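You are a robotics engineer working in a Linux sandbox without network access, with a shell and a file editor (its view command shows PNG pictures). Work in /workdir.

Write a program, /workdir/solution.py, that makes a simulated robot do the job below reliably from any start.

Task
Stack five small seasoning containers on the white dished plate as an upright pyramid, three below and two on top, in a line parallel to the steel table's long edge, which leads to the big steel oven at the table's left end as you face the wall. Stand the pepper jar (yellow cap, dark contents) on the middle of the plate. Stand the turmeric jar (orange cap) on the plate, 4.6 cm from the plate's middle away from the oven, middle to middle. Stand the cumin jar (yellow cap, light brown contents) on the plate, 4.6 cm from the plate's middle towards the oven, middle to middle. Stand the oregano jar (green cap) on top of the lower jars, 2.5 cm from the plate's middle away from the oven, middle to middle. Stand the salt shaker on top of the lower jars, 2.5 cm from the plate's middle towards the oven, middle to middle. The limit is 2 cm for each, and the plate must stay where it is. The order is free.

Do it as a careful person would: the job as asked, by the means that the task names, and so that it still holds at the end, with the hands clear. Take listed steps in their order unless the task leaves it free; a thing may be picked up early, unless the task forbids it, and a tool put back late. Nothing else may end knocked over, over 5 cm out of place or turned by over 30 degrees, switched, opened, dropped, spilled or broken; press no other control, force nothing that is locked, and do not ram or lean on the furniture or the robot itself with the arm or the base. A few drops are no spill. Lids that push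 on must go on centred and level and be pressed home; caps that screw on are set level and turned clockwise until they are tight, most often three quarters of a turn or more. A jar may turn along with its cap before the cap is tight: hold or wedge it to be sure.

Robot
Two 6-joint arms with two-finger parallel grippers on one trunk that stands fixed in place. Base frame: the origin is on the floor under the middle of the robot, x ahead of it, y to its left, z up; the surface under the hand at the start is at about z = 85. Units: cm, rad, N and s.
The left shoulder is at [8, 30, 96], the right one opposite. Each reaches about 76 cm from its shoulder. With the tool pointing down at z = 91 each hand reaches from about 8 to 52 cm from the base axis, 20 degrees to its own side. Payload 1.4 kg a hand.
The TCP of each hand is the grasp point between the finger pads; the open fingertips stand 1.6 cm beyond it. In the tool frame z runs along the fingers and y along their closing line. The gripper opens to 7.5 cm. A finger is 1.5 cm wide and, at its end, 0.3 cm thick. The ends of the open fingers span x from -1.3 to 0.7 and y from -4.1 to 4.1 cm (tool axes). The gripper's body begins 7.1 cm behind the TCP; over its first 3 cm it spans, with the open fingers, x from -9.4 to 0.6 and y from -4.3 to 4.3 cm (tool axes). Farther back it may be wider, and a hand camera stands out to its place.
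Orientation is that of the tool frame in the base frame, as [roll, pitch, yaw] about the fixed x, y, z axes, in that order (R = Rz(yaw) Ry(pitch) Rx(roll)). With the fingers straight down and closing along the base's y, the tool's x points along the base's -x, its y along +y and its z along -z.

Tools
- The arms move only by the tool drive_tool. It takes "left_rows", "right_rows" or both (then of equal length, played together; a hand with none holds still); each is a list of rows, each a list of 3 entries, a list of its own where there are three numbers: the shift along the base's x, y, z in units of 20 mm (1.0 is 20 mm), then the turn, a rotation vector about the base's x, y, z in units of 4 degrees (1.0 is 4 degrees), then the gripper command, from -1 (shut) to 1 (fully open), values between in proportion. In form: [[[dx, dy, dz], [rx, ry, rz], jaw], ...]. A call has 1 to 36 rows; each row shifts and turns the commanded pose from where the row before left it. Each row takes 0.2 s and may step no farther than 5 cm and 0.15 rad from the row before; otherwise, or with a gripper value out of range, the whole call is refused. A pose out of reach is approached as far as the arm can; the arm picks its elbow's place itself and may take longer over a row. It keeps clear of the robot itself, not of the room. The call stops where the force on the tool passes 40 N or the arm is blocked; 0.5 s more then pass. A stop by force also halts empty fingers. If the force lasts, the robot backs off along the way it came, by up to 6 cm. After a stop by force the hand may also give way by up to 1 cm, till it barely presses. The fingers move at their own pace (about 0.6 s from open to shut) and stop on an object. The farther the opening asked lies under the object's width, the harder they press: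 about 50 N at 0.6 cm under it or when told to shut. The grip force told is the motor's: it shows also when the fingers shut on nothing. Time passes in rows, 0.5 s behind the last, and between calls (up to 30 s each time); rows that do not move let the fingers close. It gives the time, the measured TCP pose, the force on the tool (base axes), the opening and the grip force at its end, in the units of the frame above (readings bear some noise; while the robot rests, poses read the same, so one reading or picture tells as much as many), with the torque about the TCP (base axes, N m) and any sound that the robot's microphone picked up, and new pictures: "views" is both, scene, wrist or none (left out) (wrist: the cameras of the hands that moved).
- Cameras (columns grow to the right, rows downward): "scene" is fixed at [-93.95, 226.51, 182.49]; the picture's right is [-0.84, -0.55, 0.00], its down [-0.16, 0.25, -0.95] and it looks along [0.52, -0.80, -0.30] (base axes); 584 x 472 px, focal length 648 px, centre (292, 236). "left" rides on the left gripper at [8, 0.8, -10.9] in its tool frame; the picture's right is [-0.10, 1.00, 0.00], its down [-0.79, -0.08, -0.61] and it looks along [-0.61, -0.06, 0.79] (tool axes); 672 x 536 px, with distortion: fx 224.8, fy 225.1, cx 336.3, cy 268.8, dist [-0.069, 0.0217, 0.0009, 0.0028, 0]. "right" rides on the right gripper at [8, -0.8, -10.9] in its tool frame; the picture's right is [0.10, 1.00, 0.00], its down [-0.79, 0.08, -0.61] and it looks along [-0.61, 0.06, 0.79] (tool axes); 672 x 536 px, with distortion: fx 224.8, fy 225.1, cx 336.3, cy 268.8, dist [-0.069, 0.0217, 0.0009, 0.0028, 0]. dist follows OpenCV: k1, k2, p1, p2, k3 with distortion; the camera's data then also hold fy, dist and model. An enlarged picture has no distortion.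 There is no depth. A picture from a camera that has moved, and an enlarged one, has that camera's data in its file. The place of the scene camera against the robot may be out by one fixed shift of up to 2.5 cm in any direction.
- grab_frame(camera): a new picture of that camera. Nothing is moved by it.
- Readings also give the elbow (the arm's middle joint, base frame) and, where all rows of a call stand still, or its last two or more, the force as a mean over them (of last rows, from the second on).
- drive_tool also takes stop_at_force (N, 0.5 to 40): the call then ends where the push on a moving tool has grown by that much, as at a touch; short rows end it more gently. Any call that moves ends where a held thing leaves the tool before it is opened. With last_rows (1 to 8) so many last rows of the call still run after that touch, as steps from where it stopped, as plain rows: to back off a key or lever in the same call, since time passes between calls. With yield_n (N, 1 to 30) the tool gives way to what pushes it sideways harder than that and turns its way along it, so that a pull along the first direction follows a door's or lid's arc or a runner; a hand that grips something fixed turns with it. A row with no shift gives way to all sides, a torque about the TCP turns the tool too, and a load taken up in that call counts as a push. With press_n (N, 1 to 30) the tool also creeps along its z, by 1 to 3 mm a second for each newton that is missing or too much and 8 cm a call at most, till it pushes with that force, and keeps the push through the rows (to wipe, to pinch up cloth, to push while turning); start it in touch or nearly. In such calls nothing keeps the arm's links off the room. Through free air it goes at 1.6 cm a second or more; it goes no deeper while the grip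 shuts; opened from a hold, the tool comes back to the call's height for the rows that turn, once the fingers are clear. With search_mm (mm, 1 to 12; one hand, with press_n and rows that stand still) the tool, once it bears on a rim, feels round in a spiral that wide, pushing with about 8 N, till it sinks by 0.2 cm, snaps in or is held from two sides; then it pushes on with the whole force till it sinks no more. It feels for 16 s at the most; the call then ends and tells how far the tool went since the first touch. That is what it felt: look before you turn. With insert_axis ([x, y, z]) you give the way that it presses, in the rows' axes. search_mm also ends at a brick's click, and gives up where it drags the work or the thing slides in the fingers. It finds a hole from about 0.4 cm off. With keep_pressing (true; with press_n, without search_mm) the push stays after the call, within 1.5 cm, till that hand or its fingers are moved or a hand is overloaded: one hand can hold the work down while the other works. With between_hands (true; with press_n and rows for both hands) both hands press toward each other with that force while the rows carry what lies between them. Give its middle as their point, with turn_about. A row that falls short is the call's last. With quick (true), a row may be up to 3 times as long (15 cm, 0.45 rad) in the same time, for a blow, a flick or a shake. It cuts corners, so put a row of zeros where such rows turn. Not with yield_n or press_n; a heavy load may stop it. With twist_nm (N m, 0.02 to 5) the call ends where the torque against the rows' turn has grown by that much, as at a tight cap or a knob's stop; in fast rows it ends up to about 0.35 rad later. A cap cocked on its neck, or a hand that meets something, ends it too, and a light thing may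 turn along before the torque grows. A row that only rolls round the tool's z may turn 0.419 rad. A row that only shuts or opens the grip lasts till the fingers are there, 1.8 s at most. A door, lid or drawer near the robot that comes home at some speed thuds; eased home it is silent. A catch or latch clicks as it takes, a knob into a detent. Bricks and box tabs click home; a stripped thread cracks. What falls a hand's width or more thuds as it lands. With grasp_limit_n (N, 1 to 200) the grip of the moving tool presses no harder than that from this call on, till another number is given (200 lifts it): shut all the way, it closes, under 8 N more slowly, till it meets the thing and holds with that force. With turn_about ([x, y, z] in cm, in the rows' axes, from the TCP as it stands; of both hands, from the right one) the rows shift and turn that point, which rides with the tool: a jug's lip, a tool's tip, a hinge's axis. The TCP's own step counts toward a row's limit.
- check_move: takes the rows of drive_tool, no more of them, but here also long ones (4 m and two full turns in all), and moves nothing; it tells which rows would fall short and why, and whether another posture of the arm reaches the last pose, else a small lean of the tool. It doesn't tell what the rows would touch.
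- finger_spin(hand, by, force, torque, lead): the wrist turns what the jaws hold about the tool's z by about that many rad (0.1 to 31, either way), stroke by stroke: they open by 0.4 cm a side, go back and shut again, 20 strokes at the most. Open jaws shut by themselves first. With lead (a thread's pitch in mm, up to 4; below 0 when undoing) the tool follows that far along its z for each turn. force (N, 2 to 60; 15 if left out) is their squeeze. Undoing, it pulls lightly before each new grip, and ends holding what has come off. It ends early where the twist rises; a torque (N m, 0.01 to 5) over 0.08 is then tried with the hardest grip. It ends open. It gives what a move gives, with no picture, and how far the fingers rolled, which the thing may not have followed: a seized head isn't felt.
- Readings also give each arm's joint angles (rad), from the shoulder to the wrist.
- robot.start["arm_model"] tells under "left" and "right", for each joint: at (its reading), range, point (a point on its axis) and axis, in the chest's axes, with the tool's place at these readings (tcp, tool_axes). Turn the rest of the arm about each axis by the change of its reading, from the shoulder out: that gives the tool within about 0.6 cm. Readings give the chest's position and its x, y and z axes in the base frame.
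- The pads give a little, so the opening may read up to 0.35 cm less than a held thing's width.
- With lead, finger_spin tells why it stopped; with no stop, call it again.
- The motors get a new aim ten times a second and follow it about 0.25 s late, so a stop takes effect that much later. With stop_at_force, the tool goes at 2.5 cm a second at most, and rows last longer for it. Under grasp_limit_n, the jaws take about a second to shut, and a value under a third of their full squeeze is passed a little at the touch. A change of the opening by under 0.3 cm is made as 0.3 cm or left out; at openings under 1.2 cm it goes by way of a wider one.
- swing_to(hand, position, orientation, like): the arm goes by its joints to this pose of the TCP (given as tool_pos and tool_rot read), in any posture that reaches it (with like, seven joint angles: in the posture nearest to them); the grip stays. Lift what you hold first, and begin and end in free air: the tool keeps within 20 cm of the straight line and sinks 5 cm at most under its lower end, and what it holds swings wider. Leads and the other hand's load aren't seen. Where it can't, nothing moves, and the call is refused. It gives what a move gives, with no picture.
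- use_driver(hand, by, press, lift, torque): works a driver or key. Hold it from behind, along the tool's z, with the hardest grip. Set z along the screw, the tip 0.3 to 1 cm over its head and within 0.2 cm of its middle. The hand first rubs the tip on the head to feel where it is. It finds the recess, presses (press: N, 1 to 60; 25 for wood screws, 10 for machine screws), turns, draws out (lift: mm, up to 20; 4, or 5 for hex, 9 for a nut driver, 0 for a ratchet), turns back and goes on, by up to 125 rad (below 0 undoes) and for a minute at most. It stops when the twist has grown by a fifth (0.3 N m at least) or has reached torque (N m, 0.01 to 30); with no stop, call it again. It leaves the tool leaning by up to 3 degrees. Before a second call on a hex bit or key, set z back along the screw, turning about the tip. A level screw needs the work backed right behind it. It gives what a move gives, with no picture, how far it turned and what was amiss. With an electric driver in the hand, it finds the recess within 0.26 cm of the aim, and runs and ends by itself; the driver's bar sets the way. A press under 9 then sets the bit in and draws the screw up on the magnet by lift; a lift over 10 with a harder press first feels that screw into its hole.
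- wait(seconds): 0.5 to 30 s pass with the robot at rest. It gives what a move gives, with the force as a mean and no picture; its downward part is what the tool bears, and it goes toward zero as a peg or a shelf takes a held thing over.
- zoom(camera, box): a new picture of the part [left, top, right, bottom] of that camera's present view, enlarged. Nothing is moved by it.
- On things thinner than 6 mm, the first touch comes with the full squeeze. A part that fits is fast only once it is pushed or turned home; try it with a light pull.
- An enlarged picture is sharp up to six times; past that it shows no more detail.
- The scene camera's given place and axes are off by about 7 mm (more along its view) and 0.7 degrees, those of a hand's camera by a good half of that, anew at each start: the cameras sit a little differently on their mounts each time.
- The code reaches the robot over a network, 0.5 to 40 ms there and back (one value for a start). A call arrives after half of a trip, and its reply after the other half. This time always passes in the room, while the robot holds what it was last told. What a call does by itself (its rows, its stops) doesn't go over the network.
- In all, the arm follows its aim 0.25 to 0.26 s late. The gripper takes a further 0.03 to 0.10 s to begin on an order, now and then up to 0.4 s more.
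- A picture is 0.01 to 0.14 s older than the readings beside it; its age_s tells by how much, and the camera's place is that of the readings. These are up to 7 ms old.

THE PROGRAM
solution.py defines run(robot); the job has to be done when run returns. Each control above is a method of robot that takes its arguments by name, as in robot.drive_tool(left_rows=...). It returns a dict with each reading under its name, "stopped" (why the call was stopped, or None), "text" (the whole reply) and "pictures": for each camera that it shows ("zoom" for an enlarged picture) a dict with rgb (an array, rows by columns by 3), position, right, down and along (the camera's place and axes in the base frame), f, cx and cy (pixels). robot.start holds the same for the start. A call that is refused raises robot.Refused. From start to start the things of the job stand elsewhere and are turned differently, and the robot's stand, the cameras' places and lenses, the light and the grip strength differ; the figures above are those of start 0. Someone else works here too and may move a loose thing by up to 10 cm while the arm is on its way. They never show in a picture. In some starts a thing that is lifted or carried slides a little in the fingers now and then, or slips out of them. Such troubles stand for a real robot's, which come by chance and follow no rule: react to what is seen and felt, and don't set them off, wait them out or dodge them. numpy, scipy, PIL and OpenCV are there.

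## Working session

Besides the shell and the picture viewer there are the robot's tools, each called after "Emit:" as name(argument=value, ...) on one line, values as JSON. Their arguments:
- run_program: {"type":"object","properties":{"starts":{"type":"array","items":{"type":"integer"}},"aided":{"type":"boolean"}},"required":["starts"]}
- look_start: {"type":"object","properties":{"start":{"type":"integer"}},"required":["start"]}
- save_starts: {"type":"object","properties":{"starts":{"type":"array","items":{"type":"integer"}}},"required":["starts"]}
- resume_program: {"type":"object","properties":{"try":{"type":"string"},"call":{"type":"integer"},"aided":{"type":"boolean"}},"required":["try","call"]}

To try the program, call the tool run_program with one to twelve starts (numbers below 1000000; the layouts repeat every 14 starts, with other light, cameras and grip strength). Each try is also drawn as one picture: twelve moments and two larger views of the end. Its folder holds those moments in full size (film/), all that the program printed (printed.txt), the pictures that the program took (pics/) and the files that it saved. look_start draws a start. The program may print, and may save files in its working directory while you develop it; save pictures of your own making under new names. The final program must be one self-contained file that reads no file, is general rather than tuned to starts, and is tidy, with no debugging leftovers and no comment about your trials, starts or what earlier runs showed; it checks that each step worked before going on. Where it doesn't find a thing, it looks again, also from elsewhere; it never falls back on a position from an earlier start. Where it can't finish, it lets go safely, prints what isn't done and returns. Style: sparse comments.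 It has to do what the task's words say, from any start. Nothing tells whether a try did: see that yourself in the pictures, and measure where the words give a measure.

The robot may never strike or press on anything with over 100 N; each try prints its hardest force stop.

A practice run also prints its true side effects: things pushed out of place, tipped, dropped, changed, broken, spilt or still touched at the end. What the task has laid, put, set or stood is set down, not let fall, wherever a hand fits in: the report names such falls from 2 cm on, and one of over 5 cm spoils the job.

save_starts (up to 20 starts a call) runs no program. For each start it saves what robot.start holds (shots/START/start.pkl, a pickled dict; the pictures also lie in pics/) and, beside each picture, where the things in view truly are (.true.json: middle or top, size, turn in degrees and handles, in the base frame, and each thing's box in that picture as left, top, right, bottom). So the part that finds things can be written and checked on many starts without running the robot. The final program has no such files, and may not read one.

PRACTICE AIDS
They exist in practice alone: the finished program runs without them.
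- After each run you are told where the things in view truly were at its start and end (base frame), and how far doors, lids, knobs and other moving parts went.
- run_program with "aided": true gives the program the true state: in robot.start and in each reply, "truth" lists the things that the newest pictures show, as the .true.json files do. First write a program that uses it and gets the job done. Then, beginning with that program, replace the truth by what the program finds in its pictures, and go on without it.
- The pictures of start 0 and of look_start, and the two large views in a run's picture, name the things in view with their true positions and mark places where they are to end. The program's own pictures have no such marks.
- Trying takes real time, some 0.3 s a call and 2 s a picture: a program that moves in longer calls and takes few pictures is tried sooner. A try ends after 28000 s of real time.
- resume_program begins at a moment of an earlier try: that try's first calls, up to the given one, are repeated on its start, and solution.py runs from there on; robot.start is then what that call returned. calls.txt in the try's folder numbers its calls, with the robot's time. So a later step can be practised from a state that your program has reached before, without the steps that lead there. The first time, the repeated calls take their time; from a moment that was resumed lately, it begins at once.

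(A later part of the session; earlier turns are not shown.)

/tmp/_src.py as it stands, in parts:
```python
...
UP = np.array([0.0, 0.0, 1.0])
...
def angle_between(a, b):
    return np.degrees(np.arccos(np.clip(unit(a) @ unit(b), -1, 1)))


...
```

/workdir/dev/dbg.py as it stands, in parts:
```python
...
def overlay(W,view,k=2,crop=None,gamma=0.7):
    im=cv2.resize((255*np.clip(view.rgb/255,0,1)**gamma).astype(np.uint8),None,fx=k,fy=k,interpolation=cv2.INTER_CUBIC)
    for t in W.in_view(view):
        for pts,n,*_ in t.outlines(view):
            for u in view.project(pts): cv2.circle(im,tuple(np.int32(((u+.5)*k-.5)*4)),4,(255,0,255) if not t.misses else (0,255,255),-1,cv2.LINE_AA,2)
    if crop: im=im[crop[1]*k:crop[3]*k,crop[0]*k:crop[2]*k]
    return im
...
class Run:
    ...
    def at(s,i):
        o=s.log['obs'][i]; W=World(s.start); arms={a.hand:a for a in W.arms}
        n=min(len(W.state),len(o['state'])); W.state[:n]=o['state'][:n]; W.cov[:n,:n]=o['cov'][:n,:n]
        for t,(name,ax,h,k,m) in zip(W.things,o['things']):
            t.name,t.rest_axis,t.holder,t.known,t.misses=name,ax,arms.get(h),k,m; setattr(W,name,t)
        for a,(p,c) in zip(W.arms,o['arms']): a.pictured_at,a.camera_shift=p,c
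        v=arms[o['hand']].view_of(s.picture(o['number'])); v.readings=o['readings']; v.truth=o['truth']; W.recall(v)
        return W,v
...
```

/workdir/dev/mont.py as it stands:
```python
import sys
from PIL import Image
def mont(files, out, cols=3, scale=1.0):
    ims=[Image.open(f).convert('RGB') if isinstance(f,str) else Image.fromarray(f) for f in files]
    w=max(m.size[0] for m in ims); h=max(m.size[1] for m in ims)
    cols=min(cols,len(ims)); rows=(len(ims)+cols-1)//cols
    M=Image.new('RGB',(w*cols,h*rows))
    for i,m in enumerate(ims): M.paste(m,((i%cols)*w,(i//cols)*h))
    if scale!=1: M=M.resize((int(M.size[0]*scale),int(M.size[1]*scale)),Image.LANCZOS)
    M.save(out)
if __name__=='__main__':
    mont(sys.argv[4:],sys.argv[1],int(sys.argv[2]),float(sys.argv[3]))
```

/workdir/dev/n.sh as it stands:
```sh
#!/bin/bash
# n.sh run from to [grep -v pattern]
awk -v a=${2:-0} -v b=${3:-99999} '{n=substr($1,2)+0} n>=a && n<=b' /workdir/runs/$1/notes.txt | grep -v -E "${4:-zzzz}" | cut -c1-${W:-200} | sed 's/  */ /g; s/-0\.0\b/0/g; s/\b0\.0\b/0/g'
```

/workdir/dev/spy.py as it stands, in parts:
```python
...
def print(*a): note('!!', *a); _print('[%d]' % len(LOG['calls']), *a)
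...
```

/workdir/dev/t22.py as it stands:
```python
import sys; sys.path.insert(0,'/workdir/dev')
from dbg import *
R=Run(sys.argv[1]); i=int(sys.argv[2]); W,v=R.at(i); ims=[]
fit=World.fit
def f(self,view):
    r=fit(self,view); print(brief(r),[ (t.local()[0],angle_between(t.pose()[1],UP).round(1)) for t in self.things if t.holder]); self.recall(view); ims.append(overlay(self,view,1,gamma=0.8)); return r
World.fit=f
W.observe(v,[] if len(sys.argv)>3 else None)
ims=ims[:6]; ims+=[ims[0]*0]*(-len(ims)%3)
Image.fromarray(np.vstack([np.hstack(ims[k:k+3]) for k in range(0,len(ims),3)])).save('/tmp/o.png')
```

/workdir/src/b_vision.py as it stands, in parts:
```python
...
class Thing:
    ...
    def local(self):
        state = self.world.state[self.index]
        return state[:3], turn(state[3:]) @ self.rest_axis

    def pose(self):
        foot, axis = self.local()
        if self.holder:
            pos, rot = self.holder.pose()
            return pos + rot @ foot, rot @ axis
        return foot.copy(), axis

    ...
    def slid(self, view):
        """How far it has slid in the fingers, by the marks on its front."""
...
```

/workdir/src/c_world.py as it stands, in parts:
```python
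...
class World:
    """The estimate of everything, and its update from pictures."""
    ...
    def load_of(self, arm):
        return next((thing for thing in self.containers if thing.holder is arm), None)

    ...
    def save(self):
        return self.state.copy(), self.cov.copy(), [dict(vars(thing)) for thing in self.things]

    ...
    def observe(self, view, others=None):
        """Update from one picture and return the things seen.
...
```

Emit:
run_program(starts=[100,101,102,103,104,105,106,107,108,109,110,111], aided=true)

```text
start 100: the program ran to its end; ended at 287 s after 220 calls; force stops 0; side effects: none; picture: runs/014_start100/film.png
truly, at the start (base frame, cm): spice jar middle [49.6, -10.8, 90.0], turned 1.0 degrees; side plate middle [50.2, 7.3, 86.0], turned -90.0 degrees; spice jar middle [55.7, -22.3, 90.0], turned 95.0 degrees; spice jar middle [59.4, 22.1, 90.0], turned -174.0 degrees; spice jar middle [69.9, -2.0, 90.0], turned 5.0 degrees; salt shaker middle [60.0, 31.7, 89.4], turned -161.0 degrees; lid middle [55.7, -22.3, 94.4], turned 95.0 degrees; lid middle [59.4, 22.1, 94.4], turned -174.0 degrees; lid middle [49.6, -10.8, 94.4], turned 1.0 degrees; dial middle [73.0, 8.6, 89.8], turned to 0.0 degrees (shut 0.0, open 355.0); kitchen timer middle [73.0, 8.6, 86.7], turned -90.0 degrees; lid middle [69.9, -2.0, 94.4], turned 5.0 degrees
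truly, at the end (base frame, cm): spice jar middle [50.3, 7.5, 90.6], turned 19.0 degrees; side plate middle [50.2, 7.3, 86.0], turned -90.0 degrees; spice jar middle [50.0, 2.8, 90.6], turned 166.0 degrees; spice jar middle [50.4, 12.0, 90.6], turned 114.0 degrees; spice jar middle [50.3, 5.2, 101.0], turned 18.0 degrees; steel table top top [61.6, 45.0, 85.0], turned -90.0 degrees; salt shaker middle [50.2, 9.6, 100.4], turned 121.0 degrees; lid middle [50.4, 12.0, 95.1], turned 114.0 degrees; lid middle [50.3, 5.2, 105.4], turned 18.0 degrees; lid middle [50.3, 7.5, 95.1], turned 19.0 degrees; lid middle [50.0, 2.8, 95.1], turned 166.0 degrees
truly, parts that move: dial turns from 0 (shut) to 355 (open) degrees: 0 at the start, 0 to 0 on the way, 0 at the end
[220] The pyramid stands.

start 101: the program ran to its end; ended at 274 s after 199 calls; force stops 0; side effects: none; picture: runs/014_start101/film.png
truly, at the start (base frame, cm): spice jar middle [50.9, -10.1, 90.0], turned 176.0 degrees; side plate middle [53.5, 10.0, 86.0], turned -90.0 degrees; spice jar middle [51.2, -29.1, 90.0], turned -89.0 degrees; spice jar middle [62.5, 24.9, 90.0], turned -176.0 degrees; spice jar middle [62.1, -15.5, 90.0], turned 157.0 degrees; steel table top top [66.6, 50.0, 85.0], turned -90.0 degrees; salt shaker middle [59.2, 33.6, 89.4], turned -98.0 degrees; lid middle [51.2, -29.1, 94.4], turned -89.0 degrees; lid middle [62.5, 24.9, 94.4], turned -176.0 degrees; lid middle [50.9, -10.1, 94.4], turned 176.0 degrees; lid middle [62.1, -15.5, 94.4], turned 157.0 degrees; box lid middle [77.6, 38.0, 72.0], turned -90.0 degrees
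truly, at the end (base frame, cm): spice jar middle [53.5, 10.1, 90.6], turned -167.0 degrees; side plate middle [53.5, 10.0, 86.0], turned -90.0 degrees; spice jar middle [53.8, 5.4, 90.6], turned -11.0 degrees; spice jar middle [53.4, 14.8, 90.6], turned 95.0 degrees; spice jar middle [53.9, 7.7, 101.0], turned 180.0 degrees; steel table top top [66.6, 50.0, 85.0], turned -90.0 degrees; salt shaker middle [53.4, 12.4, 100.4], turned -164.0 degrees; lid middle [53.4, 14.8, 95.1], turned 95.0 degrees; lid middle [53.9, 7.7, 105.4], turned 180.0 degrees; lid middle [53.5, 10.1, 95.1], turned -167.0 degrees; lid middle [53.8, 5.4, 95.1], turned -11.0 degrees
truly, parts that move: dial turns from 0 (shut) to 355 (open) degrees: 0 at the start, 0 to 0 on the way, 0 at the end
[199] The pyramid stands.

start 102: the program ran to its end; ended at 394 s after 288 calls; force stops 0; side effects: none; picture: runs/014_start102/film.png
truly, at the start (base frame, cm): spice jar middle [50.1, -23.4, 90.0], turned -7.0 degrees; side plate middle [66.5, 3.7, 86.0], turned -90.0 degrees; spice jar middle [61.0, -23.0, 90.0], turned -90.0 degrees; spice jar middle [65.0, 21.5, 90.0], turned -91.0 degrees; spice jar middle [70.1, -18.1, 90.0], turned -180.0 degrees; steel table top top [51.6, 45.0, 85.0], turned -90.0 degrees; salt shaker middle [67.7, 30.3, 89.4], turned 15.0 degrees; lid middle [50.1, -23.4, 94.4], turned -7.0 degrees; lid middle [65.0, 21.5, 94.4], turned -91.0 degrees; box lid middle [62.6, 33.0, 72.0], turned -90.0 degrees; lid middle [61.0, -23.0, 94.4], turned -90.0 degrees; box lid middle [62.6, -11.0, 72.0], turned -90.0 degrees; lid middle [70.1, -18.1, 94.4], turned -180.0 degrees
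truly, at the end (base frame, cm): spice jar middle [66.6, 4.1, 90.6], turned 18.0 degrees; side plate middle [66.5, 3.7, 86.0], turned -90.0 degrees; spice jar middle [66.5, -0.8, 90.6], turned -36.0 degrees; spice jar middle [66.7, 8.9, 90.6], turned -138.0 degrees; spice jar middle [66.8, 1.5, 101.0], turned -160.0 degrees; steel table top top [51.6, 45.0, 85.0], turned -90.0 degrees; salt shaker middle [67.1, 6.6, 100.4], turned 9.0 degrees; lid middle [66.7, 8.9, 95.1], turned -138.0 degrees
truly, parts that move: dial turns from 0 (shut) to 355 (open) degrees: 0 at the start, 0 to 0 on the way, 0 at the end
[115] the cumin is not seen in the hand
[192] the oregano slipped out
[288] The pyramid stands.

start 103: the program ran to its end; ended at 305 s after 208 calls; force stops 0; side effects: spice tipped; spice was dropped, not set down; picture: runs/014_start103/film.png
truly, at the start (base frame, cm): spice jar middle [56.1, -17.0, 90.0], turned -97.0 degrees; side plate middle [57.5, 3.0, 86.0], turned -90.0 degrees; spice jar middle [57.5, -23.0, 90.0], turned -90.0 degrees; spice jar middle [65.3, 28.3, 90.0], turned -179.0 degrees; spice jar middle [74.9, -11.1, 90.0], turned -163.0 degrees; salt shaker middle [59.3, 26.9, 89.4], turned 178.0 degrees; lid middle [57.5, -23.0, 94.4], turned -90.0 degrees; lid middle [56.1, -17.0, 94.4], turned -97.0 degrees; lid middle [65.3, 28.3, 94.4], turned -179.0 degrees; lid middle [74.9, -11.1, 94.4], turned -163.0 degrees
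truly, at the end (base frame, cm): spice jar middle [57.6, 3.3, 90.6], turned -31.0 degrees; side plate middle [57.5, 3.0, 86.0], turned -90.0 degrees; spice jar middle [57.4, -1.6, 90.6], turned -30.0 degrees; spice jar middle [57.5, 8.1, 90.6], turned 127.0 degrees; spice jar middle [60.6, -10.7, 87.2], turned -74.0 degrees; steel table top top [71.6, 45.0, 85.0], turned -90.0 degrees; salt shaker middle [59.3, 26.9, 89.4], turned 178.0 degrees; lid middle [57.5, 8.1, 95.1], turned 127.0 degrees; lid middle [56.3, -11.9, 87.2], turned -74.0 degrees; lid middle [57.6, 3.3, 95.1], turned -31.0 degrees
truly, parts that move: dial turns from 0 (shut) to 355 (open) degrees: 0 at the start, 0 to 0 on the way, 0 at the end
[155] the oregano has to be taken anew
[208] Stopped, not found: oregano. Not in place: oregano, salt

start 104: the program ran to its end; ended at 286 s after 214 calls; force stops 0; side effects: none; picture: runs/014_start104/film.png
truly, at the start (base frame, cm): spice jar middle [51.4, -22.4, 90.0], turned -90.0 degrees; side plate middle [56.6, 1.5, 86.0], turned -90.0 degrees; spice jar middle [64.0, -38.2, 90.0], turned 94.0 degrees; spice jar middle [49.9, 17.5, 90.0], turned -88.0 degrees; spice jar middle [67.3, -26.9, 90.0], turned -79.0 degrees; salt shaker middle [57.2, 26.5, 89.4], turned -19.0 degrees; lid middle [51.4, -22.4, 94.4], turned -90.0 degrees; lid middle [49.9, 17.5, 94.4], turned -88.0 degrees; lid middle [64.0, -38.2, 94.4], turned 94.0 degrees; lid middle [67.3, -26.9, 94.4], turned -79.0 degrees
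truly, at the end (base frame, cm): spice jar middle [56.7, 1.5, 90.6], turned -73.0 degrees; side plate middle [56.6, 1.5, 86.0], turned -90.0 degrees; spice jar middle [56.7, -3.4, 90.6], turned 172.0 degrees; spice jar middle [56.8, 6.3, 90.6], turned -143.0 degrees; spice jar middle [56.6, -0.9, 101.0], turned -48.0 degrees; steel table top top [61.6, 40.0, 85.0], turned -90.0 degrees; salt shaker middle [56.8, 4.0, 100.4], turned -54.0 degrees; lid middle [56.8, 6.3, 95.1], turned -143.0 degrees; lid middle [56.6, -0.9, 105.4], turned -48.0 degrees; lid middle [56.7, -3.4, 95.1], turned 172.0 degrees
truly, parts that move: dial turns from 0 (shut) to 355 (open) degrees: 0 at the start, 0 to 0 on the way, 0 at the end
[214] The pyramid stands.

start 105: the program ran to its end; ended at 267 s after 197 calls; force stops 0; side effects: none; picture: runs/014_start105/film.png
truly, at the start (base frame, cm): spice jar middle [41.6, -14.7, 90.0], turned -89.0 degrees; side plate middle [44.7, 13.6, 86.0], turned -90.0 degrees; spice jar middle [53.5, -9.0, 90.0], turned -3.0 degrees; spice jar middle [63.6, 29.4, 90.0], turned -91.0 degrees; spice jar middle [63.3, 6.9, 90.0], turned 5.0 degrees; steel table top top [56.6, 45.0, 85.0], turned -90.0 degrees; salt shaker middle [46.7, 38.6, 89.4], turned 22.0 degrees; lid middle [41.6, -14.7, 94.4], turned -89.0 degrees; lid middle [63.6, 29.4, 94.4], turned -91.0 degrees; lid middle [53.5, -9.0, 94.4], turned -3.0 degrees; dial middle [68.0, 16.2, 89.8], turned to 0.0 degrees (shut 0.0, open 355.0); kitchen timer middle [68.0, 16.2, 86.7], turned -90.0 degrees; lid middle [63.3, 6.9, 94.4], turned 5.0 degrees
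truly, at the end (base frame, cm): spice jar middle [44.7, 13.8, 90.6], turned -64.0 degrees; side plate middle [44.7, 13.6, 86.0], turned -90.0 degrees; spice jar middle [44.7, 9.5, 90.6], turned 51.0 degrees; spice jar middle [44.7, 18.4, 90.6], turned -163.0 degrees; spice jar middle [44.7, 11.6, 101.0], turned 29.0 degrees; steel table top top [56.6, 45.0, 85.0], turned -90.0 degrees; salt shaker middle [44.8, 15.9, 100.4], turned -62.0 degrees; lid middle [44.7, 18.4, 95.1], turned -163.0 degrees; lid middle [44.7, 11.6, 105.4], turned 29.0 degrees; lid middle [44.7, 13.8, 95.1], turned -64.0 degrees; lid middle [44.7, 9.5, 95.1], turned 51.0 degrees; dial middle [68.0, 16.2, 89.8], turned to 0.0 degrees (shut 0.0, open 355.0)
truly, parts that move: dial turns from 0 (shut) to 355 (open) degrees: 0 at the start, 0 to 0 on the way, 0 at the end
[197] The pyramid stands.

start 106: the program ran to its end; ended at 260 s after 199 calls; force stops 0; side effects: none; picture: runs/014_start106/film.png
truly, at the start (base frame, cm): spice jar middle [43.6, -38.0, 90.0], turned 94.0 degrees; side plate middle [51.2, -17.3, 86.0], turned -90.0 degrees; spice jar middle [53.8, -42.3, 90.0], turned 93.0 degrees; spice jar middle [53.5, 8.2, 90.0], turned 92.0 degrees; spice jar middle [66.5, -31.4, 90.0], turned -144.0 degrees; salt shaker middle [47.8, 1.4, 89.4], turned -90.0 degrees; lid middle [53.5, 8.2, 94.4], turned 92.0 degrees; lid middle [43.6, -38.0, 94.4], turned 94.0 degrees; lid middle [53.8, -42.3, 94.4], turned 93.0 degrees
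truly, at the end (base frame, cm): spice jar middle [51.3, -17.2, 90.6], turned 118.0 degrees; side plate middle [51.2, -17.3, 86.0], turned -90.0 degrees; spice jar middle [51.3, -21.7, 90.6], turned 171.0 degrees; spice jar middle [51.2, -12.3, 90.6], turned 85.0 degrees; spice jar middle [51.6, -19.6, 101.0], turned -131.0 degrees; steel table top top [56.6, 40.0, 85.0], turned -90.0 degrees; salt shaker middle [51.5, -14.9, 100.4], turned -109.0 degrees; lid middle [51.6, -19.6, 105.4], turned -131.0 degrees; lid middle [51.3, -21.7, 95.1], turned 171.0 degrees; lid middle [51.3, -17.2, 95.1], turned 118.0 degrees; lid middle [51.2, -12.3, 95.1], turned 85.0 degrees; dial middle [68.0, -18.5, 89.8], turned to 0.0 degrees (shut 0.0, open 355.0); kitchen timer middle [68.0, -18.5, 86.7], turned -90.0 degrees
truly, parts that move: dial turns from 0 (shut) to 355 (open) degrees: 0 at the start, 0 to 0 on the way, 0 at the end
[199] The pyramid stands.

start 107: the program ran to its end; ended at 281 s after 210 calls; force stops 0; side effects: none; picture: runs/014_start107/film.png
truly, at the start (base frame, cm): spice jar middle [54.0, -8.8, 90.0], turned -90.0 degrees; side plate middle [59.1, 7.8, 86.0], turned -90.0 degrees; spice jar middle [63.3, -29.7, 90.0], turned -90.0 degrees; spice jar middle [61.3, 30.2, 90.0], turned -96.0 degrees; spice jar middle [66.5, -16.7, 90.0], turned -16.0 degrees; steel table top top [66.6, 45.0, 85.0], turned -90.0 degrees; salt shaker middle [48.4, 35.4, 89.4], turned -82.0 degrees; lid middle [63.3, -29.7, 94.4], turned -90.0 degrees; lid middle [54.0, -8.8, 94.4], turned -90.0 degrees; lid middle [66.5, -16.7, 94.4], turned -16.0 degrees; lid middle [61.3, 30.2, 94.4], turned -96.0 degrees
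truly, at the end (base frame, cm): spice jar middle [59.4, 7.7, 90.6], turned -78.0 degrees; side plate middle [59.1, 7.8, 86.0], turned -90.0 degrees; spice jar middle [59.5, 2.9, 90.6], turned -24.0 degrees; spice jar middle [59.4, 12.4, 90.6], turned -173.0 degrees; spice jar middle [59.2, 5.2, 101.0], turned 2.0 degrees; steel table top top [66.6, 45.0, 85.0], turned -90.0 degrees; salt shaker middle [59.3, 10.2, 100.4], turned -155.0 degrees; lid middle [59.4, 12.4, 95.1], turned -173.0 degrees; lid middle [59.2, 5.2, 105.4], turned 2.0 degrees; lid middle [59.4, 7.7, 95.1], turned -78.0 degrees
truly, parts that move: dial turns from 0 (shut) to 355 (open) degrees: 0 at the start, 0 to 0 on the way, 0 at the end
[210] The pyramid stands.

start 108: the program ran to its end; ended at 284 s after 219 calls; force stops 0; side effects: none; picture: runs/014_start108/film.png
truly, at the start (base frame, cm): spice jar middle [53.8, -34.6, 90.0], turned 179.0 degrees; side plate middle [59.7, -8.5, 86.0], turned -90.0 degrees; spice jar middle [66.5, -49.4, 90.0], turned 90.0 degrees; spice jar middle [69.3, 5.2, 90.0], turned 91.0 degrees; spice jar middle [76.9, -28.3, 90.0], turned 24.0 degrees; salt shaker middle [47.6, 10.0, 89.4], turned 97.0 degrees; lid middle [53.8, -34.6, 94.4], turned 179.0 degrees; lid middle [69.3, 5.2, 94.4], turned 91.0 degrees; lid middle [66.5, -49.4, 94.4], turned 90.0 degrees; box lid middle [77.6, 33.0, 72.0], turned -90.0 degrees
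truly, at the end (base frame, cm): spice jar middle [59.8, -8.4, 90.6], turned -157.0 degrees; side plate middle [59.7, -8.5, 86.0], turned -90.0 degrees; spice jar middle [59.9, -13.1, 90.6], turned 174.0 degrees; spice jar middle [59.9, -3.8, 90.6], turned 44.0 degrees; spice jar middle [60.2, -11.1, 101.0], turned 41.0 degrees; steel table top top [66.6, 45.0, 85.0], turned -90.0 degrees; salt shaker middle [60.2, -6.4, 100.4], turned 50.0 degrees; lid middle [60.2, -11.1, 105.4], turned 41.0 degrees; lid middle [59.9, -13.1, 95.1], turned 174.0 degrees; lid middle [59.8, -8.4, 95.1], turned -157.0 degrees; lid middle [59.9, -3.8, 95.1], turned 44.0 degrees
truly, parts that move: dial turns from 0 (shut) to 355 (open) degrees: 0 at the start, 0 to 0 on the way, 0 at the end
[219] The pyramid stands.

start 109: the program ran to its end; ended at 260 s after 196 calls; force stops 0; side effects: none; picture: runs/014_start109/film.png
truly, at the start (base frame, cm): spice jar middle [57.7, -31.8, 90.0], turned 175.0 degrees; side plate middle [51.8, -15.6, 86.0], turned -90.0 degrees; spice jar middle [65.2, -38.5, 90.0], turned -93.0 degrees; spice jar middle [60.0, 3.1, 90.0], turned -90.0 degrees; spice jar middle [67.4, -28.6, 90.0], turned 27.0 degrees; salt shaker middle [43.2, 9.2, 89.4], turned -180.0 degrees; lid middle [57.7, -31.8, 94.4], turned 175.0 degrees; lid middle [65.2, -38.5, 94.4], turned -93.0 degrees; lid middle [67.4, -28.6, 94.4], turned 27.0 degrees; lid middle [60.0, 3.1, 94.4], turned -90.0 degrees; dial middle [73.0, -17.7, 89.8], turned to 0.0 degrees (shut 0.0, open 355.0); kitchen timer middle [73.0, -17.7, 86.7], turned -90.0 degrees
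truly, at the end (base frame, cm): spice jar middle [51.8, -15.3, 90.6], turned -170.0 degrees; side plate middle [51.8, -15.6, 86.0], turned -90.0 degrees; spice jar middle [51.9, -20.1, 90.6], turned -14.0 degrees; spice jar middle [51.7, -10.5, 90.6], turned -131.0 degrees; spice jar middle [51.9, -17.8, 101.0], turned 33.0 degrees; steel table top top [61.6, 40.0, 85.0], turned -90.0 degrees; salt shaker middle [51.9, -13.0, 100.4], turned 153.0 degrees; lid middle [51.9, -17.8, 105.4], turned 33.0 degrees; lid middle [51.9, -20.1, 95.1], turned -14.0 degrees; lid middle [51.8, -15.3, 95.1], turned -170.0 degrees; lid middle [51.7, -10.5, 95.1], turned -131.0 degrees
truly, parts that move: dial turns from 0 (shut) to 355 (open) degrees: 0 at the start, 0 to 0 on the way, 0 at the end
[196] The pyramid stands.

start 110: the program ran to its end; ended at 309 s after 233 calls; force stops 0; side effects: none; picture: runs/014_start110/film.png
truly, at the start (base frame, cm): spice jar middle [47.0, 2.5, 90.0], turned 171.0 degrees; side plate middle [56.0, 25.0, 86.0], turned -90.0 degrees; spice jar middle [53.0, 1.6, 90.0], turned -90.0 degrees; spice jar middle [61.0, 47.6, 90.0], turned -90.0 degrees; spice jar middle [70.0, 11.7, 90.0], turned 177.0 degrees; salt shaker middle [46.1, 52.0, 89.4], turned 103.0 degrees; lid middle [61.0, 47.6, 94.4], turned -90.0 degrees; lid middle [47.0, 2.5, 94.4], turned 171.0 degrees; lid middle [53.0, 1.6, 94.4], turned -90.0 degrees; dial middle [73.0, 29.6, 89.8], turned to 0.0 degrees (shut 0.0, open 355.0); kitchen timer middle [73.0, 29.6, 86.7], turned -90.0 degrees; lid middle [70.0, 11.7, 94.4], turned 177.0 degrees
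truly, at the end (base frame, cm): spice jar middle [56.0, 25.1, 90.6], turned -158.0 degrees; side plate middle [56.0, 25.0, 86.0], turned -90.0 degrees; spice jar middle [56.1, 20.3, 90.6], turned -60.0 degrees; spice jar middle [55.9, 29.7, 90.6], turned -168.0 degrees; spice jar middle [56.2, 22.8, 101.0], turned 171.0 degrees; steel table top top [61.6, 50.0, 85.0], turned -90.0 degrees; salt shaker middle [55.9, 27.4, 100.4], turned -17.0 degrees; lid middle [56.2, 22.8, 105.4], turned 171.0 degrees; lid middle [55.9, 29.7, 95.1], turned -168.0 degrees; lid middle [56.0, 25.1, 95.1], turned -158.0 degrees; lid middle [56.1, 20.3, 95.1], turned -60.0 degrees; dial middle [73.0, 29.6, 89.8], turned to 0.0 degrees (shut 0.0, open 355.0)
truly, parts that move: dial turns from 0 (shut) to 355 (open) degrees: 0 at the start, 0 to 0 on the way, 0 at the end
[173] the salt has to be taken anew
[233] The pyramid stands.

start 111: the program ran to its end; ended at 267 s after 196 calls; force stops 0; side effects: none; picture: runs/014_start111/film.png
truly, at the start (base frame, cm): spice jar middle [55.4, -4.8, 90.0], turned -92.0 degrees; side plate middle [50.1, 13.5, 86.0], turned -90.0 degrees; spice jar middle [65.3, -15.5, 90.0], turned -6.0 degrees; spice jar middle [62.0, 35.9, 90.0], turned -86.0 degrees; spice jar middle [63.6, -22.3, 90.0], turned -91.0 degrees; steel table top top [61.6, 50.0, 85.0], turned -90.0 degrees; salt shaker middle [47.3, 31.9, 89.4], turned 24.0 degrees; lid middle [62.0, 35.9, 94.4], turned -86.0 degrees; lid middle [63.6, -22.3, 94.4], turned -91.0 degrees; lid middle [65.3, -15.5, 94.4], turned -6.0 degrees; lid middle [55.4, -4.8, 94.4], turned -92.0 degrees; box lid middle [72.6, 38.0, 72.0], turned -90.0 degrees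; dial middle [76.3, 10.0, 89.8], turned to 0.0 degrees (shut 0.0, open 355.0); kitchen timer middle [76.3, 10.0, 86.7], turned -90.0 degrees; box lid middle [72.6, -6.0, 72.0], turned -90.0 degrees
truly, at the end (base frame, cm): spice jar middle [50.1, 13.6, 90.6], turned -92.0 degrees; side plate middle [50.1, 13.5, 86.0], turned -90.0 degrees; spice jar middle [49.9, 8.8, 90.6], turned 102.0 degrees; spice jar middle [50.1, 18.4, 90.6], turned -128.0 degrees; spice jar middle [50.6, 11.2, 101.0], turned -56.0 degrees; steel table top top [61.6, 50.0, 85.0], turned -90.0 degrees; salt shaker middle [50.1, 16.2, 100.4], turned -48.0 degrees; lid middle [50.1, 18.4, 95.1], turned -128.0 degrees; lid middle [50.6, 11.2, 105.4], turned -56.0 degrees; lid middle [50.1, 13.6, 95.1], turned -92.0 degrees; lid middle [49.9, 8.8, 95.1], turned 102.0 degrees
truly, parts that move: dial turns from 0 (shut) to 355 (open) degrees: 0 at the start, 0 to 0 on the way, 0 at the end
[196] The pyramid stands.
```

```bash
cd /workdir && W=190 dev/n.sh 014_start103 138 186 "sweep|widest"
```

```text
[138 189s] drive l 18 [ 36.01 38.12 111.43 56.27 -29.57] w 7.47 F [0.1, -2.4, -2.8] 
[138 189s] transfer (oregano,[ 76.81 -10.56 85. ],[59.33 1.01 95.89]) -> (0.81,right,9.4,3.9,75.,18.)
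[138 189s] >> pick (oregano,(0.81,right,9.4,3.9,75.,18.))
[138 189s] route (right,[ 70.41 -12.7 104.55 75. 18. ]) -> [[ 70.41 -12.7 104.55 75. 18. ]]
[139 195s] drive r 24 [ 70.37 -12.59 103.91 74.55 18.31] w 7.5 F [-12.6, -3.3, -2.4] 
[140 195s] obs 60 r ore 0.9 2.0,0.7,0 | tim 1.0 1.8,0.6,0
[141 196s] drive r 2 [ 70.16 -12.62 103.8 74.4 17.83] w 7.11 F [-2.1, -1.7, 0] 
[142 198s] drive r 10 [ 73.04 -11.6 97.79 74.9 18.21] w 7.11 F [-8.0, -2.3, -0.3] 
[143 198s] obs 61 r ore 0.8 2.0,0.6,0 | tim 0.9 1.8,0.6,0
[144 201s] drive r 11 [ 76.68 -10.65 94.55 75.34 17.83] w 7.11 F [-9.7, -2.8, -0.5] 
[145 201s] obs 62 r ore 0.7 1.9,0.5,0 | tim 0.9 1.8,0.6,0
[146 202s] drive r 3 [ 76.47 -10.81 92.68 73.51 17.65] w 7.11 F [9.6, 2.4, -1.4] 
[147 204s] drive r 5 [ 76.77 -10.58 95.1 75.94 18.31] w 7.11 F [-0.4, -0.6, -0.9] 
[148 205s] drive r 3 [ 76.49 -10.67 94.57 75.16 18.16] w 7.11 F [14.6, 3.3, -1.0] 
[149 207s] drive r 2 [ 76.44 -10.65 94.52 75.14 17.94] w 3.81 F [2.0, 0.1, -0.3] 
[150 209s] drive r 6 [ 76.13 -10.78 95.54 72.86 18.03] w 3.81 F [-5.3, -1.4, -3.4] 
[151 210s] drive r 4 [ 76.51 -10.69 96.74 74.82 17.84] w 3.81 F [8.7, 2.4, -1.4] 
[151 210s] >> place (oregano,,(pepper,turmeric),-1.)
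[152 210s] obs 63 r ore* 0.8 1.5,0.1,-0.1 t1/1 | tim 0.9 1.8,0.6,0
[152 210s] delivery (oregano,[59.34 1.01 95.89]) -> (1.34,30.)
[152 210s] route (right,[ 59. -0.94 107.7 75.5 30. ],oregano) -> [[ 67.72 -7.97 96.49 75.5 27.6 ] [ 62.97 -5.15 107.7 75.5 33.01] [ 59. -0.94 107.7 75.5 30. ]]
[153 214s] drive r 12 [67.78 -7.96 96.18 75.26 27.61] w 3.81 F [5.8, 2.0, -2.7] 
[154 214s] obs 64 r tur 1.0 1.9,0.4,0 | ore* 0.6 3.4,1.6,-2.8 t13/1 | tim 1.0 1.8,0.6,0 | pla 0.9 1.8,0.4,0
[155 216s] drive r 6 [67.48 -7.87 99.21 75.57 28. ] w 3.81 F [-6.7, -2.1, -4.0] 
[155 216s] delivery (oregano,[59.38 1.03 95.88]) -> (1.07,30.)
[155 216s] !! the oregano has to be taken anew
[155 216s] >> withdraw (left)
[156 217s] drive l 2 [ 35.99 38.17 111.46 56.35 -29.47] w 7.47 F [0.1, -1.9, -3.0] 
[157 218s] drive r 2 [67.49 -7.87 99.25 75.57 28. ] w 3.81 F [-1.4, -0.8, -4.3] 
[157 218s] >> set_aside (oregano)
[157 218s] delivery (oregano,[70.53 -7.31 85. ]) -> (1.02,18.)
[157 218s] >> place (oregano,)
[158 218s] obs 65 r tur 1.0 1.9,0.3,0 | ore* 0.6 3.3,1.7,-2.8 t13/1 | tim 1.0 1.8,0.6,0
[158 218s] delivery (oregano,[70.53 -7.31 85. ]) -> (0.96,18.)
[158 218s] route (right,[70.31 -7.93 99.84 62.07 18. ],oregano) -> [[70.31 -7.93 99.84 62.07 18. ]]
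[159 222s] drive r 14 [ 70.21 -7.99 100.83 63.4 17.9 ] w 3.81 F [-8.1, -3.6, -4.1] 
[160 223s] drive r 3 [70.38 -7.93 99.75 61.63 17.85] w 3.81 F [-11.8, -3.9, -3.9] 
[161 223s] obs 66 r ore* 0.3 2.7,1.1,-3.1 t2/13 | tim 1.0 1.8,0.6,0
[162 223s] obs 67 l z pep 1.0 1.8,0.4,0 | cum 0.9 1.7,0.4,0 | tur 1.0 1.9,0.4,0 | ore* 0.3 2.6,1.1,-3.0 t2/13 | tim 1.0 1.9,0.5,0 | pla 1.0 1.8,0.4,0
[163 225s] drive r 2 [71.2 -7.77 99.16 61.46 17.52] w 3.81 F [-8.2, -3.2, -2.6] 
[163 225s] >> set_aside (oregano)
[163 225s] delivery (oregano,[71.29 -7.18 85. ]) -> (0.94,18.)
[163 225s] >> place (oregano,)
[164 225s] obs 68 r ore* 0.4 2.6,1.1,-3.1 t2/13 | tim 1.0 1.9,0.5,0
[165 225s] obs 69 l z pep 1.0 1.8,0.3,0 | cum 0.9 1.7,0.4,0 | tur 1.0 1.9,0.4,0 | ore* 0.3 2.6,1.0,-3.0 t2/13 | tim 1.0 1.9,0.5,0 | pla 0.9 1.8,0.4,0
[166 228s] drive r 2 [71.14 -7.84 99.18 61.45 17.51] w 3.81 F [-8.7, -3.0, -3.7] 
[166 228s] >> lower_blindly (oregano)
[167 229s] drive r 5 [70.81 -8.02 97.69 59.49 17.43] w 3.81 F [-7.1, -2.9, -3.9] stopped in row 3 (right hand): the force on the tool changed by as much as was asked; the commanded pos
[167 229s] >> release (oregano,85.)
[168 230s] drive r 2 [71.07 -7.94 98.67 60.82 17.36] w 6.6 F [-3.8, -1.6, -1.9] 
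[168 230s] >> withdraw (right)
[169 233s] drive r 11 [ 67.78 -8.98 101.86 61.49 17.53] w 6.6 F [7.8, 2.6, 1.4] 
[170 234s] drive r 3 [ 64.94 -9.87 104.16 61.62 17.22] w 6.6 F [11.3, 2.4, 3.6] 
[171 235s] drive r 2 [ 64.86 -9.9 104.02 61.33 17.27] w 7.5 F [3.1, 0.2, -0.2] 
[172 235s] obs 70 r tur 0.9 1.9,0.4,0 | ore 0 9.9,3.1,2.8 t0/90 | tim 1.0 1.9,0.6,0
[172 235s] >> withdraw (right)
[173 237s] drive r 2 [ 64.16 -9.86 104.58 61.76 17.67] w 7.5 F [3.0, 1.0, -0.6] 
[173 237s] route (right,[ 36. -38. 111. 56. 30.]) -> [[ 36. -38. 111. 56. 30.]]
[174 242s] drive r 22 [ 35.93 -38.17 111.24 55.9 29.98] w 7.5 F [0.9, -2.2, 1.9] 
[175 242s] obs 71 l pep 1.0 1.9,0.4,0 | cum 0.9 1.7,0.3,0 | tur 0.9 1.9,0.4,0 | ore 0 9.9,3.1,2.8 t0/90 | sal 0.9 1.6,0.4,0 | tim 1.0 | pla 1.0 1.8,0.4,0
[176 242s] obs 72 r pep 1.0 1.8,0.4,0 | cum 1.0 1.7,0.3,0 | tur 0.9 1.9,0.4,0 | ore 0.1 9.9,3.1,2.8 t0/90 | sal 0.8 1.6,0.4,0 | tim 1.0 | pla 1.0 1.8,0.4,0
[176 242s] route (left,[ 35. 36. 112. 40. 5.]) -> [[ 35. 36. 112. 40. 5.]]
[177 246s] drive l 14 [ 35.26 36.05 111.38 39.03 5.19] w 7.47 F [-1.9, 0.9, -2.7] 
[178 246s] obs 73 l pep 1.0 1.8,0.3,0 | cum 0.9 1.7,0.3,0 | tur 0.9 1.9,0.4,0 | ore 0 9.9,3.1,2.8 t0/90 | sal 1.0 1.6,0.3,0 | tim 1.0 | pla 1.0 1.8,0.4,0
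[178 246s] route (right,[ 35. -36. 112. 40. -5.]) -> [[ 35. -36. 112. 40. -5.]]
[179 250s] drive r 14 [ 35.09 -35.82 112.09 40.29 -5.02] w 7.5 F [-0.6, -0.6, -2.2] 
[180 250s] obs 74 r pep 1.0 1.8,0.3,0 | cum 0.9 1.7,0.3,0 | tur 0.9 1.9,0.4,0 | ore 0.2 9.9,3.1,2.8 t0/90 | sal 1.0 1.6,0.3,0 | tim 1.0 | pla 0.8 1.8,0.4,0
[180 250s] route (left,[ 42. 18. 113. 47. -8.]) -> [[ 42. 18. 113. 47. -8.]]
[181 254s] drive l 11 [ 42.1 18.11 113.13 46.92 -7.86] w 7.47 F [-0.4, 0.5, 0.7] 
[182 254s] obs 75 l pep 1.0 1.8,0.3,0 | cum 0.9 1.7,0.4,0 | tur 0.9 1.9,0.4,0 | ore 0 9.9,3.1,2.8 t0/90 | sal 1.0 1.6,0.3,0 | tim 1.0 | pla 1.0 1.8,0.4,0
[182 254s] route (right,[ 42. -18. 113. 47. 8.]) -> [[ 42. -18. 113. 47. 8.]]
[183 258s] drive r 11 [ 41.85 -18.21 113.01 47.01 8.07] w 7.5 F [-3.0, -2.5, -2.9] 
[184 258s] obs 76 r pep 1.0 1.8,0.4,0 | cum 0.9 1.7,0.4,0 | tur 0.9 1.9,0.4,0 | ore 0.1 9.9,3.1,2.8 t0/90 | sal 0.7 1.6,0.3,0 | tim 1.0 | pla 0.9 1.8,0.4,0
[184 258s] route (left,[ 36. 38. 111. 56. -30.]) -> [[ 36. 38. 111. 56. -30.]]
[185 262s] drive l 12 [ 36.08 37.78 110.82 56.43 -29.56] w 7.47 F [-1.2, -3.2, -2.4] 
[186 262s] obs 77 l pep 1.0 1.8,0.4,0 | cum 0.9 1.7,0.3,0 | tur 1.0 1.9,0.4,0 | ore 0 9.9,3.1,2.8 t0/90 | sal 0.9 1.6,0.4,0 | tim 1.0 | pla 1.0 1.8,0.4,0
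[186 262s] route (right,[ 36. -38. 111. 56. 30.]) -> [[ 36. -38. 111. 56. 30.]]
```

```bash
cd /workdir && python dev/t22.py 014_start103 64; cp /tmp/o.png /tmp/o1.png;  python dev/t22.py 014_start103 67; python - <<'EOF'
import sys; sys.path.insert(0,'/workdir/dev')
from dbg import *
R=Run('014_start103')
ims=[]
for i in (63,64):
    W,v=R.at(i); t=W.load_of(v.arm); print(t.slid(v)); ims.append(overlay(W,v,2,(200,0,480,400)))
a=np.array(Image.open('/tmp/o1.png'))[:536,:672]; b=np.array(Image.open('/tmp/o.png')); print(b.shape)
b=b[:b.shape[0]//2,:b.shape[1]//3]
b=cv2.resize(b,(int(b.shape[1]*800/b.shape[0]),800))
Image.fromarray(np.hstack(ims+[b])).save('/tmp/o.png')
EOF
```

```text
tur 0.97 ore 0.42 tim 1.00 pla 0.94 [(array([9.17, 0.46, 4.92]), np.float64(11.0))]
tur 0.97 ore 0.42 tim 1.00 pla 0.94 [(array([9.17, 0.46, 4.92]), np.float64(11.0))]
tur 0.97 tim 0.55 pla 0.94 ore 0.32 [(array([10.96, -0.05,  3.22]), np.float64(0.3))]
tur 0.97 ore 0.59 tim 1.00 pla 0.94 [(array([11.02,  0.56,  6.23]), np.float64(13.2))]
tur 0.97 ore 0.46 tim 1.00 pla 0.94 [(array([13.37,  0.25,  1.83]), np.float64(7.1))]
pep 0.96 cum 0.91 tur 1.00 tim 1.00 pla 0.96 ore 0.26 [(array([10.98,  0.52,  6.27]), np.float64(1.6))]
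pep 0.96 cum 0.91 tur 1.00 tim 1.00 pla 0.96 ore 0.28 [(array([10.98,  0.52,  6.27]), np.float64(1.6))]
pep 0.96 cum 0.91 tur 1.00 tim 1.00 pla 0.96 ore 0.38 [(array([11.86,  0.54,  6.74]), np.float64(1.6))]
pep 0.96 cum 0.91 tur 1.00 tim 1.00 pla 0.96 ore 0.38 [(array([12.74,  0.56,  7.21]), np.float64(1.6))]
pep 0.96 cum 0.91 tur 1.00 tim 1.00 pla 0.96 ore 0.19 [(array([13.63,  0.59,  7.68]), np.float64(1.6))]
0.1000000000000012
-0.049999999999998934
(1076, 2016, 3)
```

View /tmp/o.png

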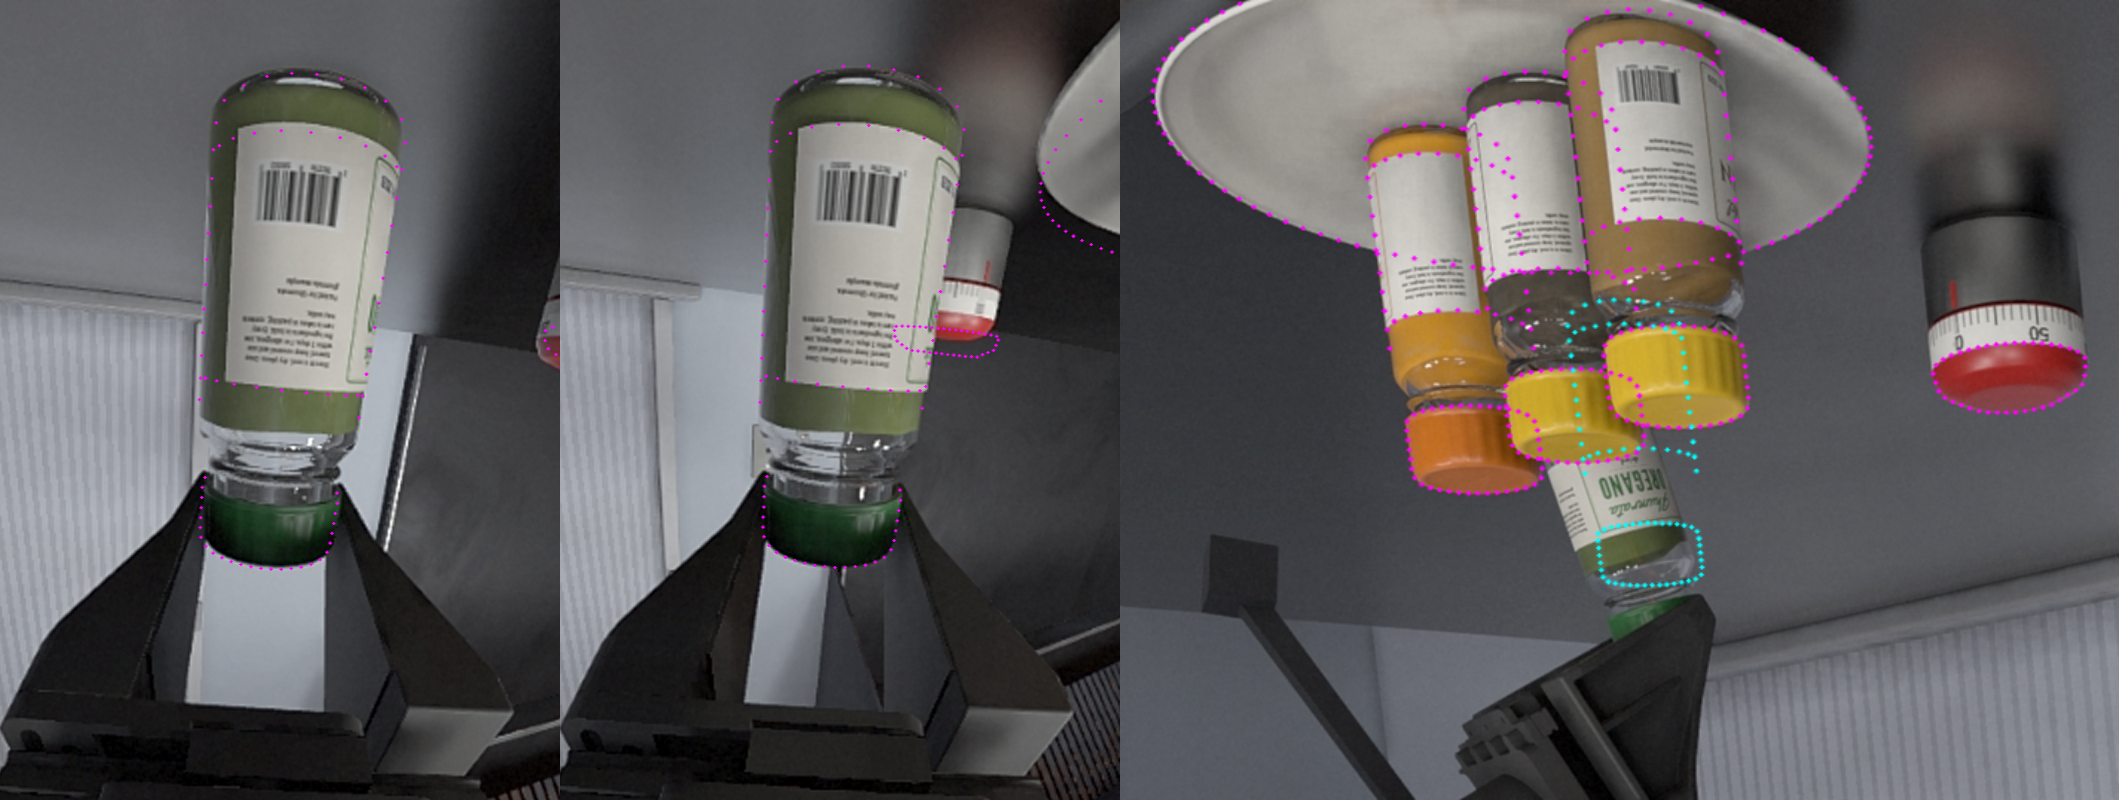

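```bash
cd /workdir && cat > /tmp/d.py <<'EOF'
import sys; sys.path.insert(0,'/workdir/dev')
from dbg import *
R=Run(sys.argv[1]); W,v=R.at(int(sys.argv[2])); t=[x for x in W.things if x.holder][0]
fe=World.find_edges; ims=[]
def f(self,view,things,cov):
    r=fe(self,view,things,cov)
    if len(ims)<6:
        print(t.local()[0],angle_between(t.pose()[1],UP).round(1), np.sqrt(np.diag(cov)[t.index]).round(2))
        for th,o,ins,sl,off,noise,doubt,good in r:
            if th is t: print('    ',o.tint,o.part,'n',len(off),'good',good.sum(),'off %.1f/%.1f'%(np.median(off[good]) if good.any() else 0,np.median(abs(off[good])) if good.any() else 0),'noise %.1f doubt %.1f'%(noise.mean(),doubt.mean()))
        ims.append(overlay(self,view,2,(200,0,480,400)))
    return r
World.find_edges=f
print(t.local())
W.observe(v)
Image.fromarray(np.hstack(ims[:3])).save('/tmp/o.png')
EOF
python /tmp/d.py 014_start103 64
```

```text
(array([ 9.21, -0.04,  2.77]), array([-0.97,  0.01, -0.25]))
[ 9.99 -0.04  2.97] 0.6 [0.4  0.92 0.92 0.02 0.09 0.08]
     green 1 n 27 good 9 off -0.1/0.5 noise 0.4 doubt 4.5
     None 0 n 8 good 1 off -19.4/19.4 noise 1.9 doubt 20.6
     None 0 n 22 good 22 off -2.5/2.5 noise 1.6 doubt 13.6
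     white 0 n 9 good 8 off -22.7/22.7 noise 1.2 doubt 15.0
     white 0 n 9 good 7 off 17.9/17.9 noise 0.9 doubt 8.2
[9.44 0.34 4.58] 9.3 [0.04 0.05 0.11 0.   0.01 0.01]
     green 1 n 27 good 6 off 0.3/0.4 noise 0.4 doubt 0.5
     None 0 n 11 good 7 off -5.1/5.1 noise 1.7 doubt 1.3
     None 0 n 22 good 18 off 0.3/1.7 noise 1.4 doubt 0.7
     white 0 n 9 good 1 off -1.7/1.7 noise 1.0 doubt 1.1
     white 0 n 9 good 4 off 1.4/1.7 noise 0.9 doubt 1.0
[9.34 0.36 4.67] 9.5 [0.03 0.04 0.06 0.   0.01 0.  ]
     green 1 n 27 good 6 off 0.6/1.0 noise 0.4 doubt 0.4
     None 0 n 11 good 8 off -2.3/2.9 noise 1.7 doubt 0.9
     None 0 n 22 good 16 off -0.4/1.2 noise 1.4 doubt 0.5
     white 0 n 9 good 3 off -2.8/2.8 noise 1.0 doubt 0.7
     white 0 n 9 good 4 off 0.3/0.3 noise 0.9 doubt 0.5
[9.26 0.42 4.81] 10.2 [0.02 0.04 0.05 0.   0.01 0.  ]
     green 1 n 27 good 6 off 0.5/0.5 noise 0.4 doubt 0.4
     None 0 n 11 good 9 off -0.8/0.8 noise 1.6 doubt 0.7
     None 0 n 22 good 17 off -1.0/1.5 noise 1.4 doubt 0.5
     white 0 n 9 good 4 off -2.0/2.0 noise 1.0 doubt 0.5
     white 0 n 9 good 4 off 0.1/0.3 noise 0.9 doubt 0.4
[9.17 0.46 4.92] 11.0 [0.02 0.03 0.05 0.   0.01 0.  ]
     green 1 n 27 good 6 off 0.9/0.9 noise 0.4 doubt 0.4
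     None 0 n 11 good 9 off -0.5/1.2 noise 1.6 doubt 0.6
     None 0 n 21 good 17 off -0.2/1.5 noise 1.4 doubt 0.4
     white 0 n 9 good 6 off -1.2/1.5 noise 1.0 doubt 0.5
     white 0 n 9 good 4 off 0.0/0.1 noise 0.9 doubt 0.4
[ 9.99 -0.04  2.97] 0.6 [0.4  0.92 0.92 0.02 0.09 0.08]
     green 1 n 27 good 9 off -0.1/0.5 noise 0.4 doubt 4.5
     None 0 n 8 good 1 off -19.4/19.4 noise 1.9 doubt 20.6
     None 0 n 22 good 22 off -2.5/2.5 noise 1.6 doubt 13.6
     white 0 n 9 good 8 off -22.7/22.7 noise 1.2 doubt 15.0
     white 0 n 9 good 7 off 17.9/17.9 noise 0.9 doubt 8.2
```

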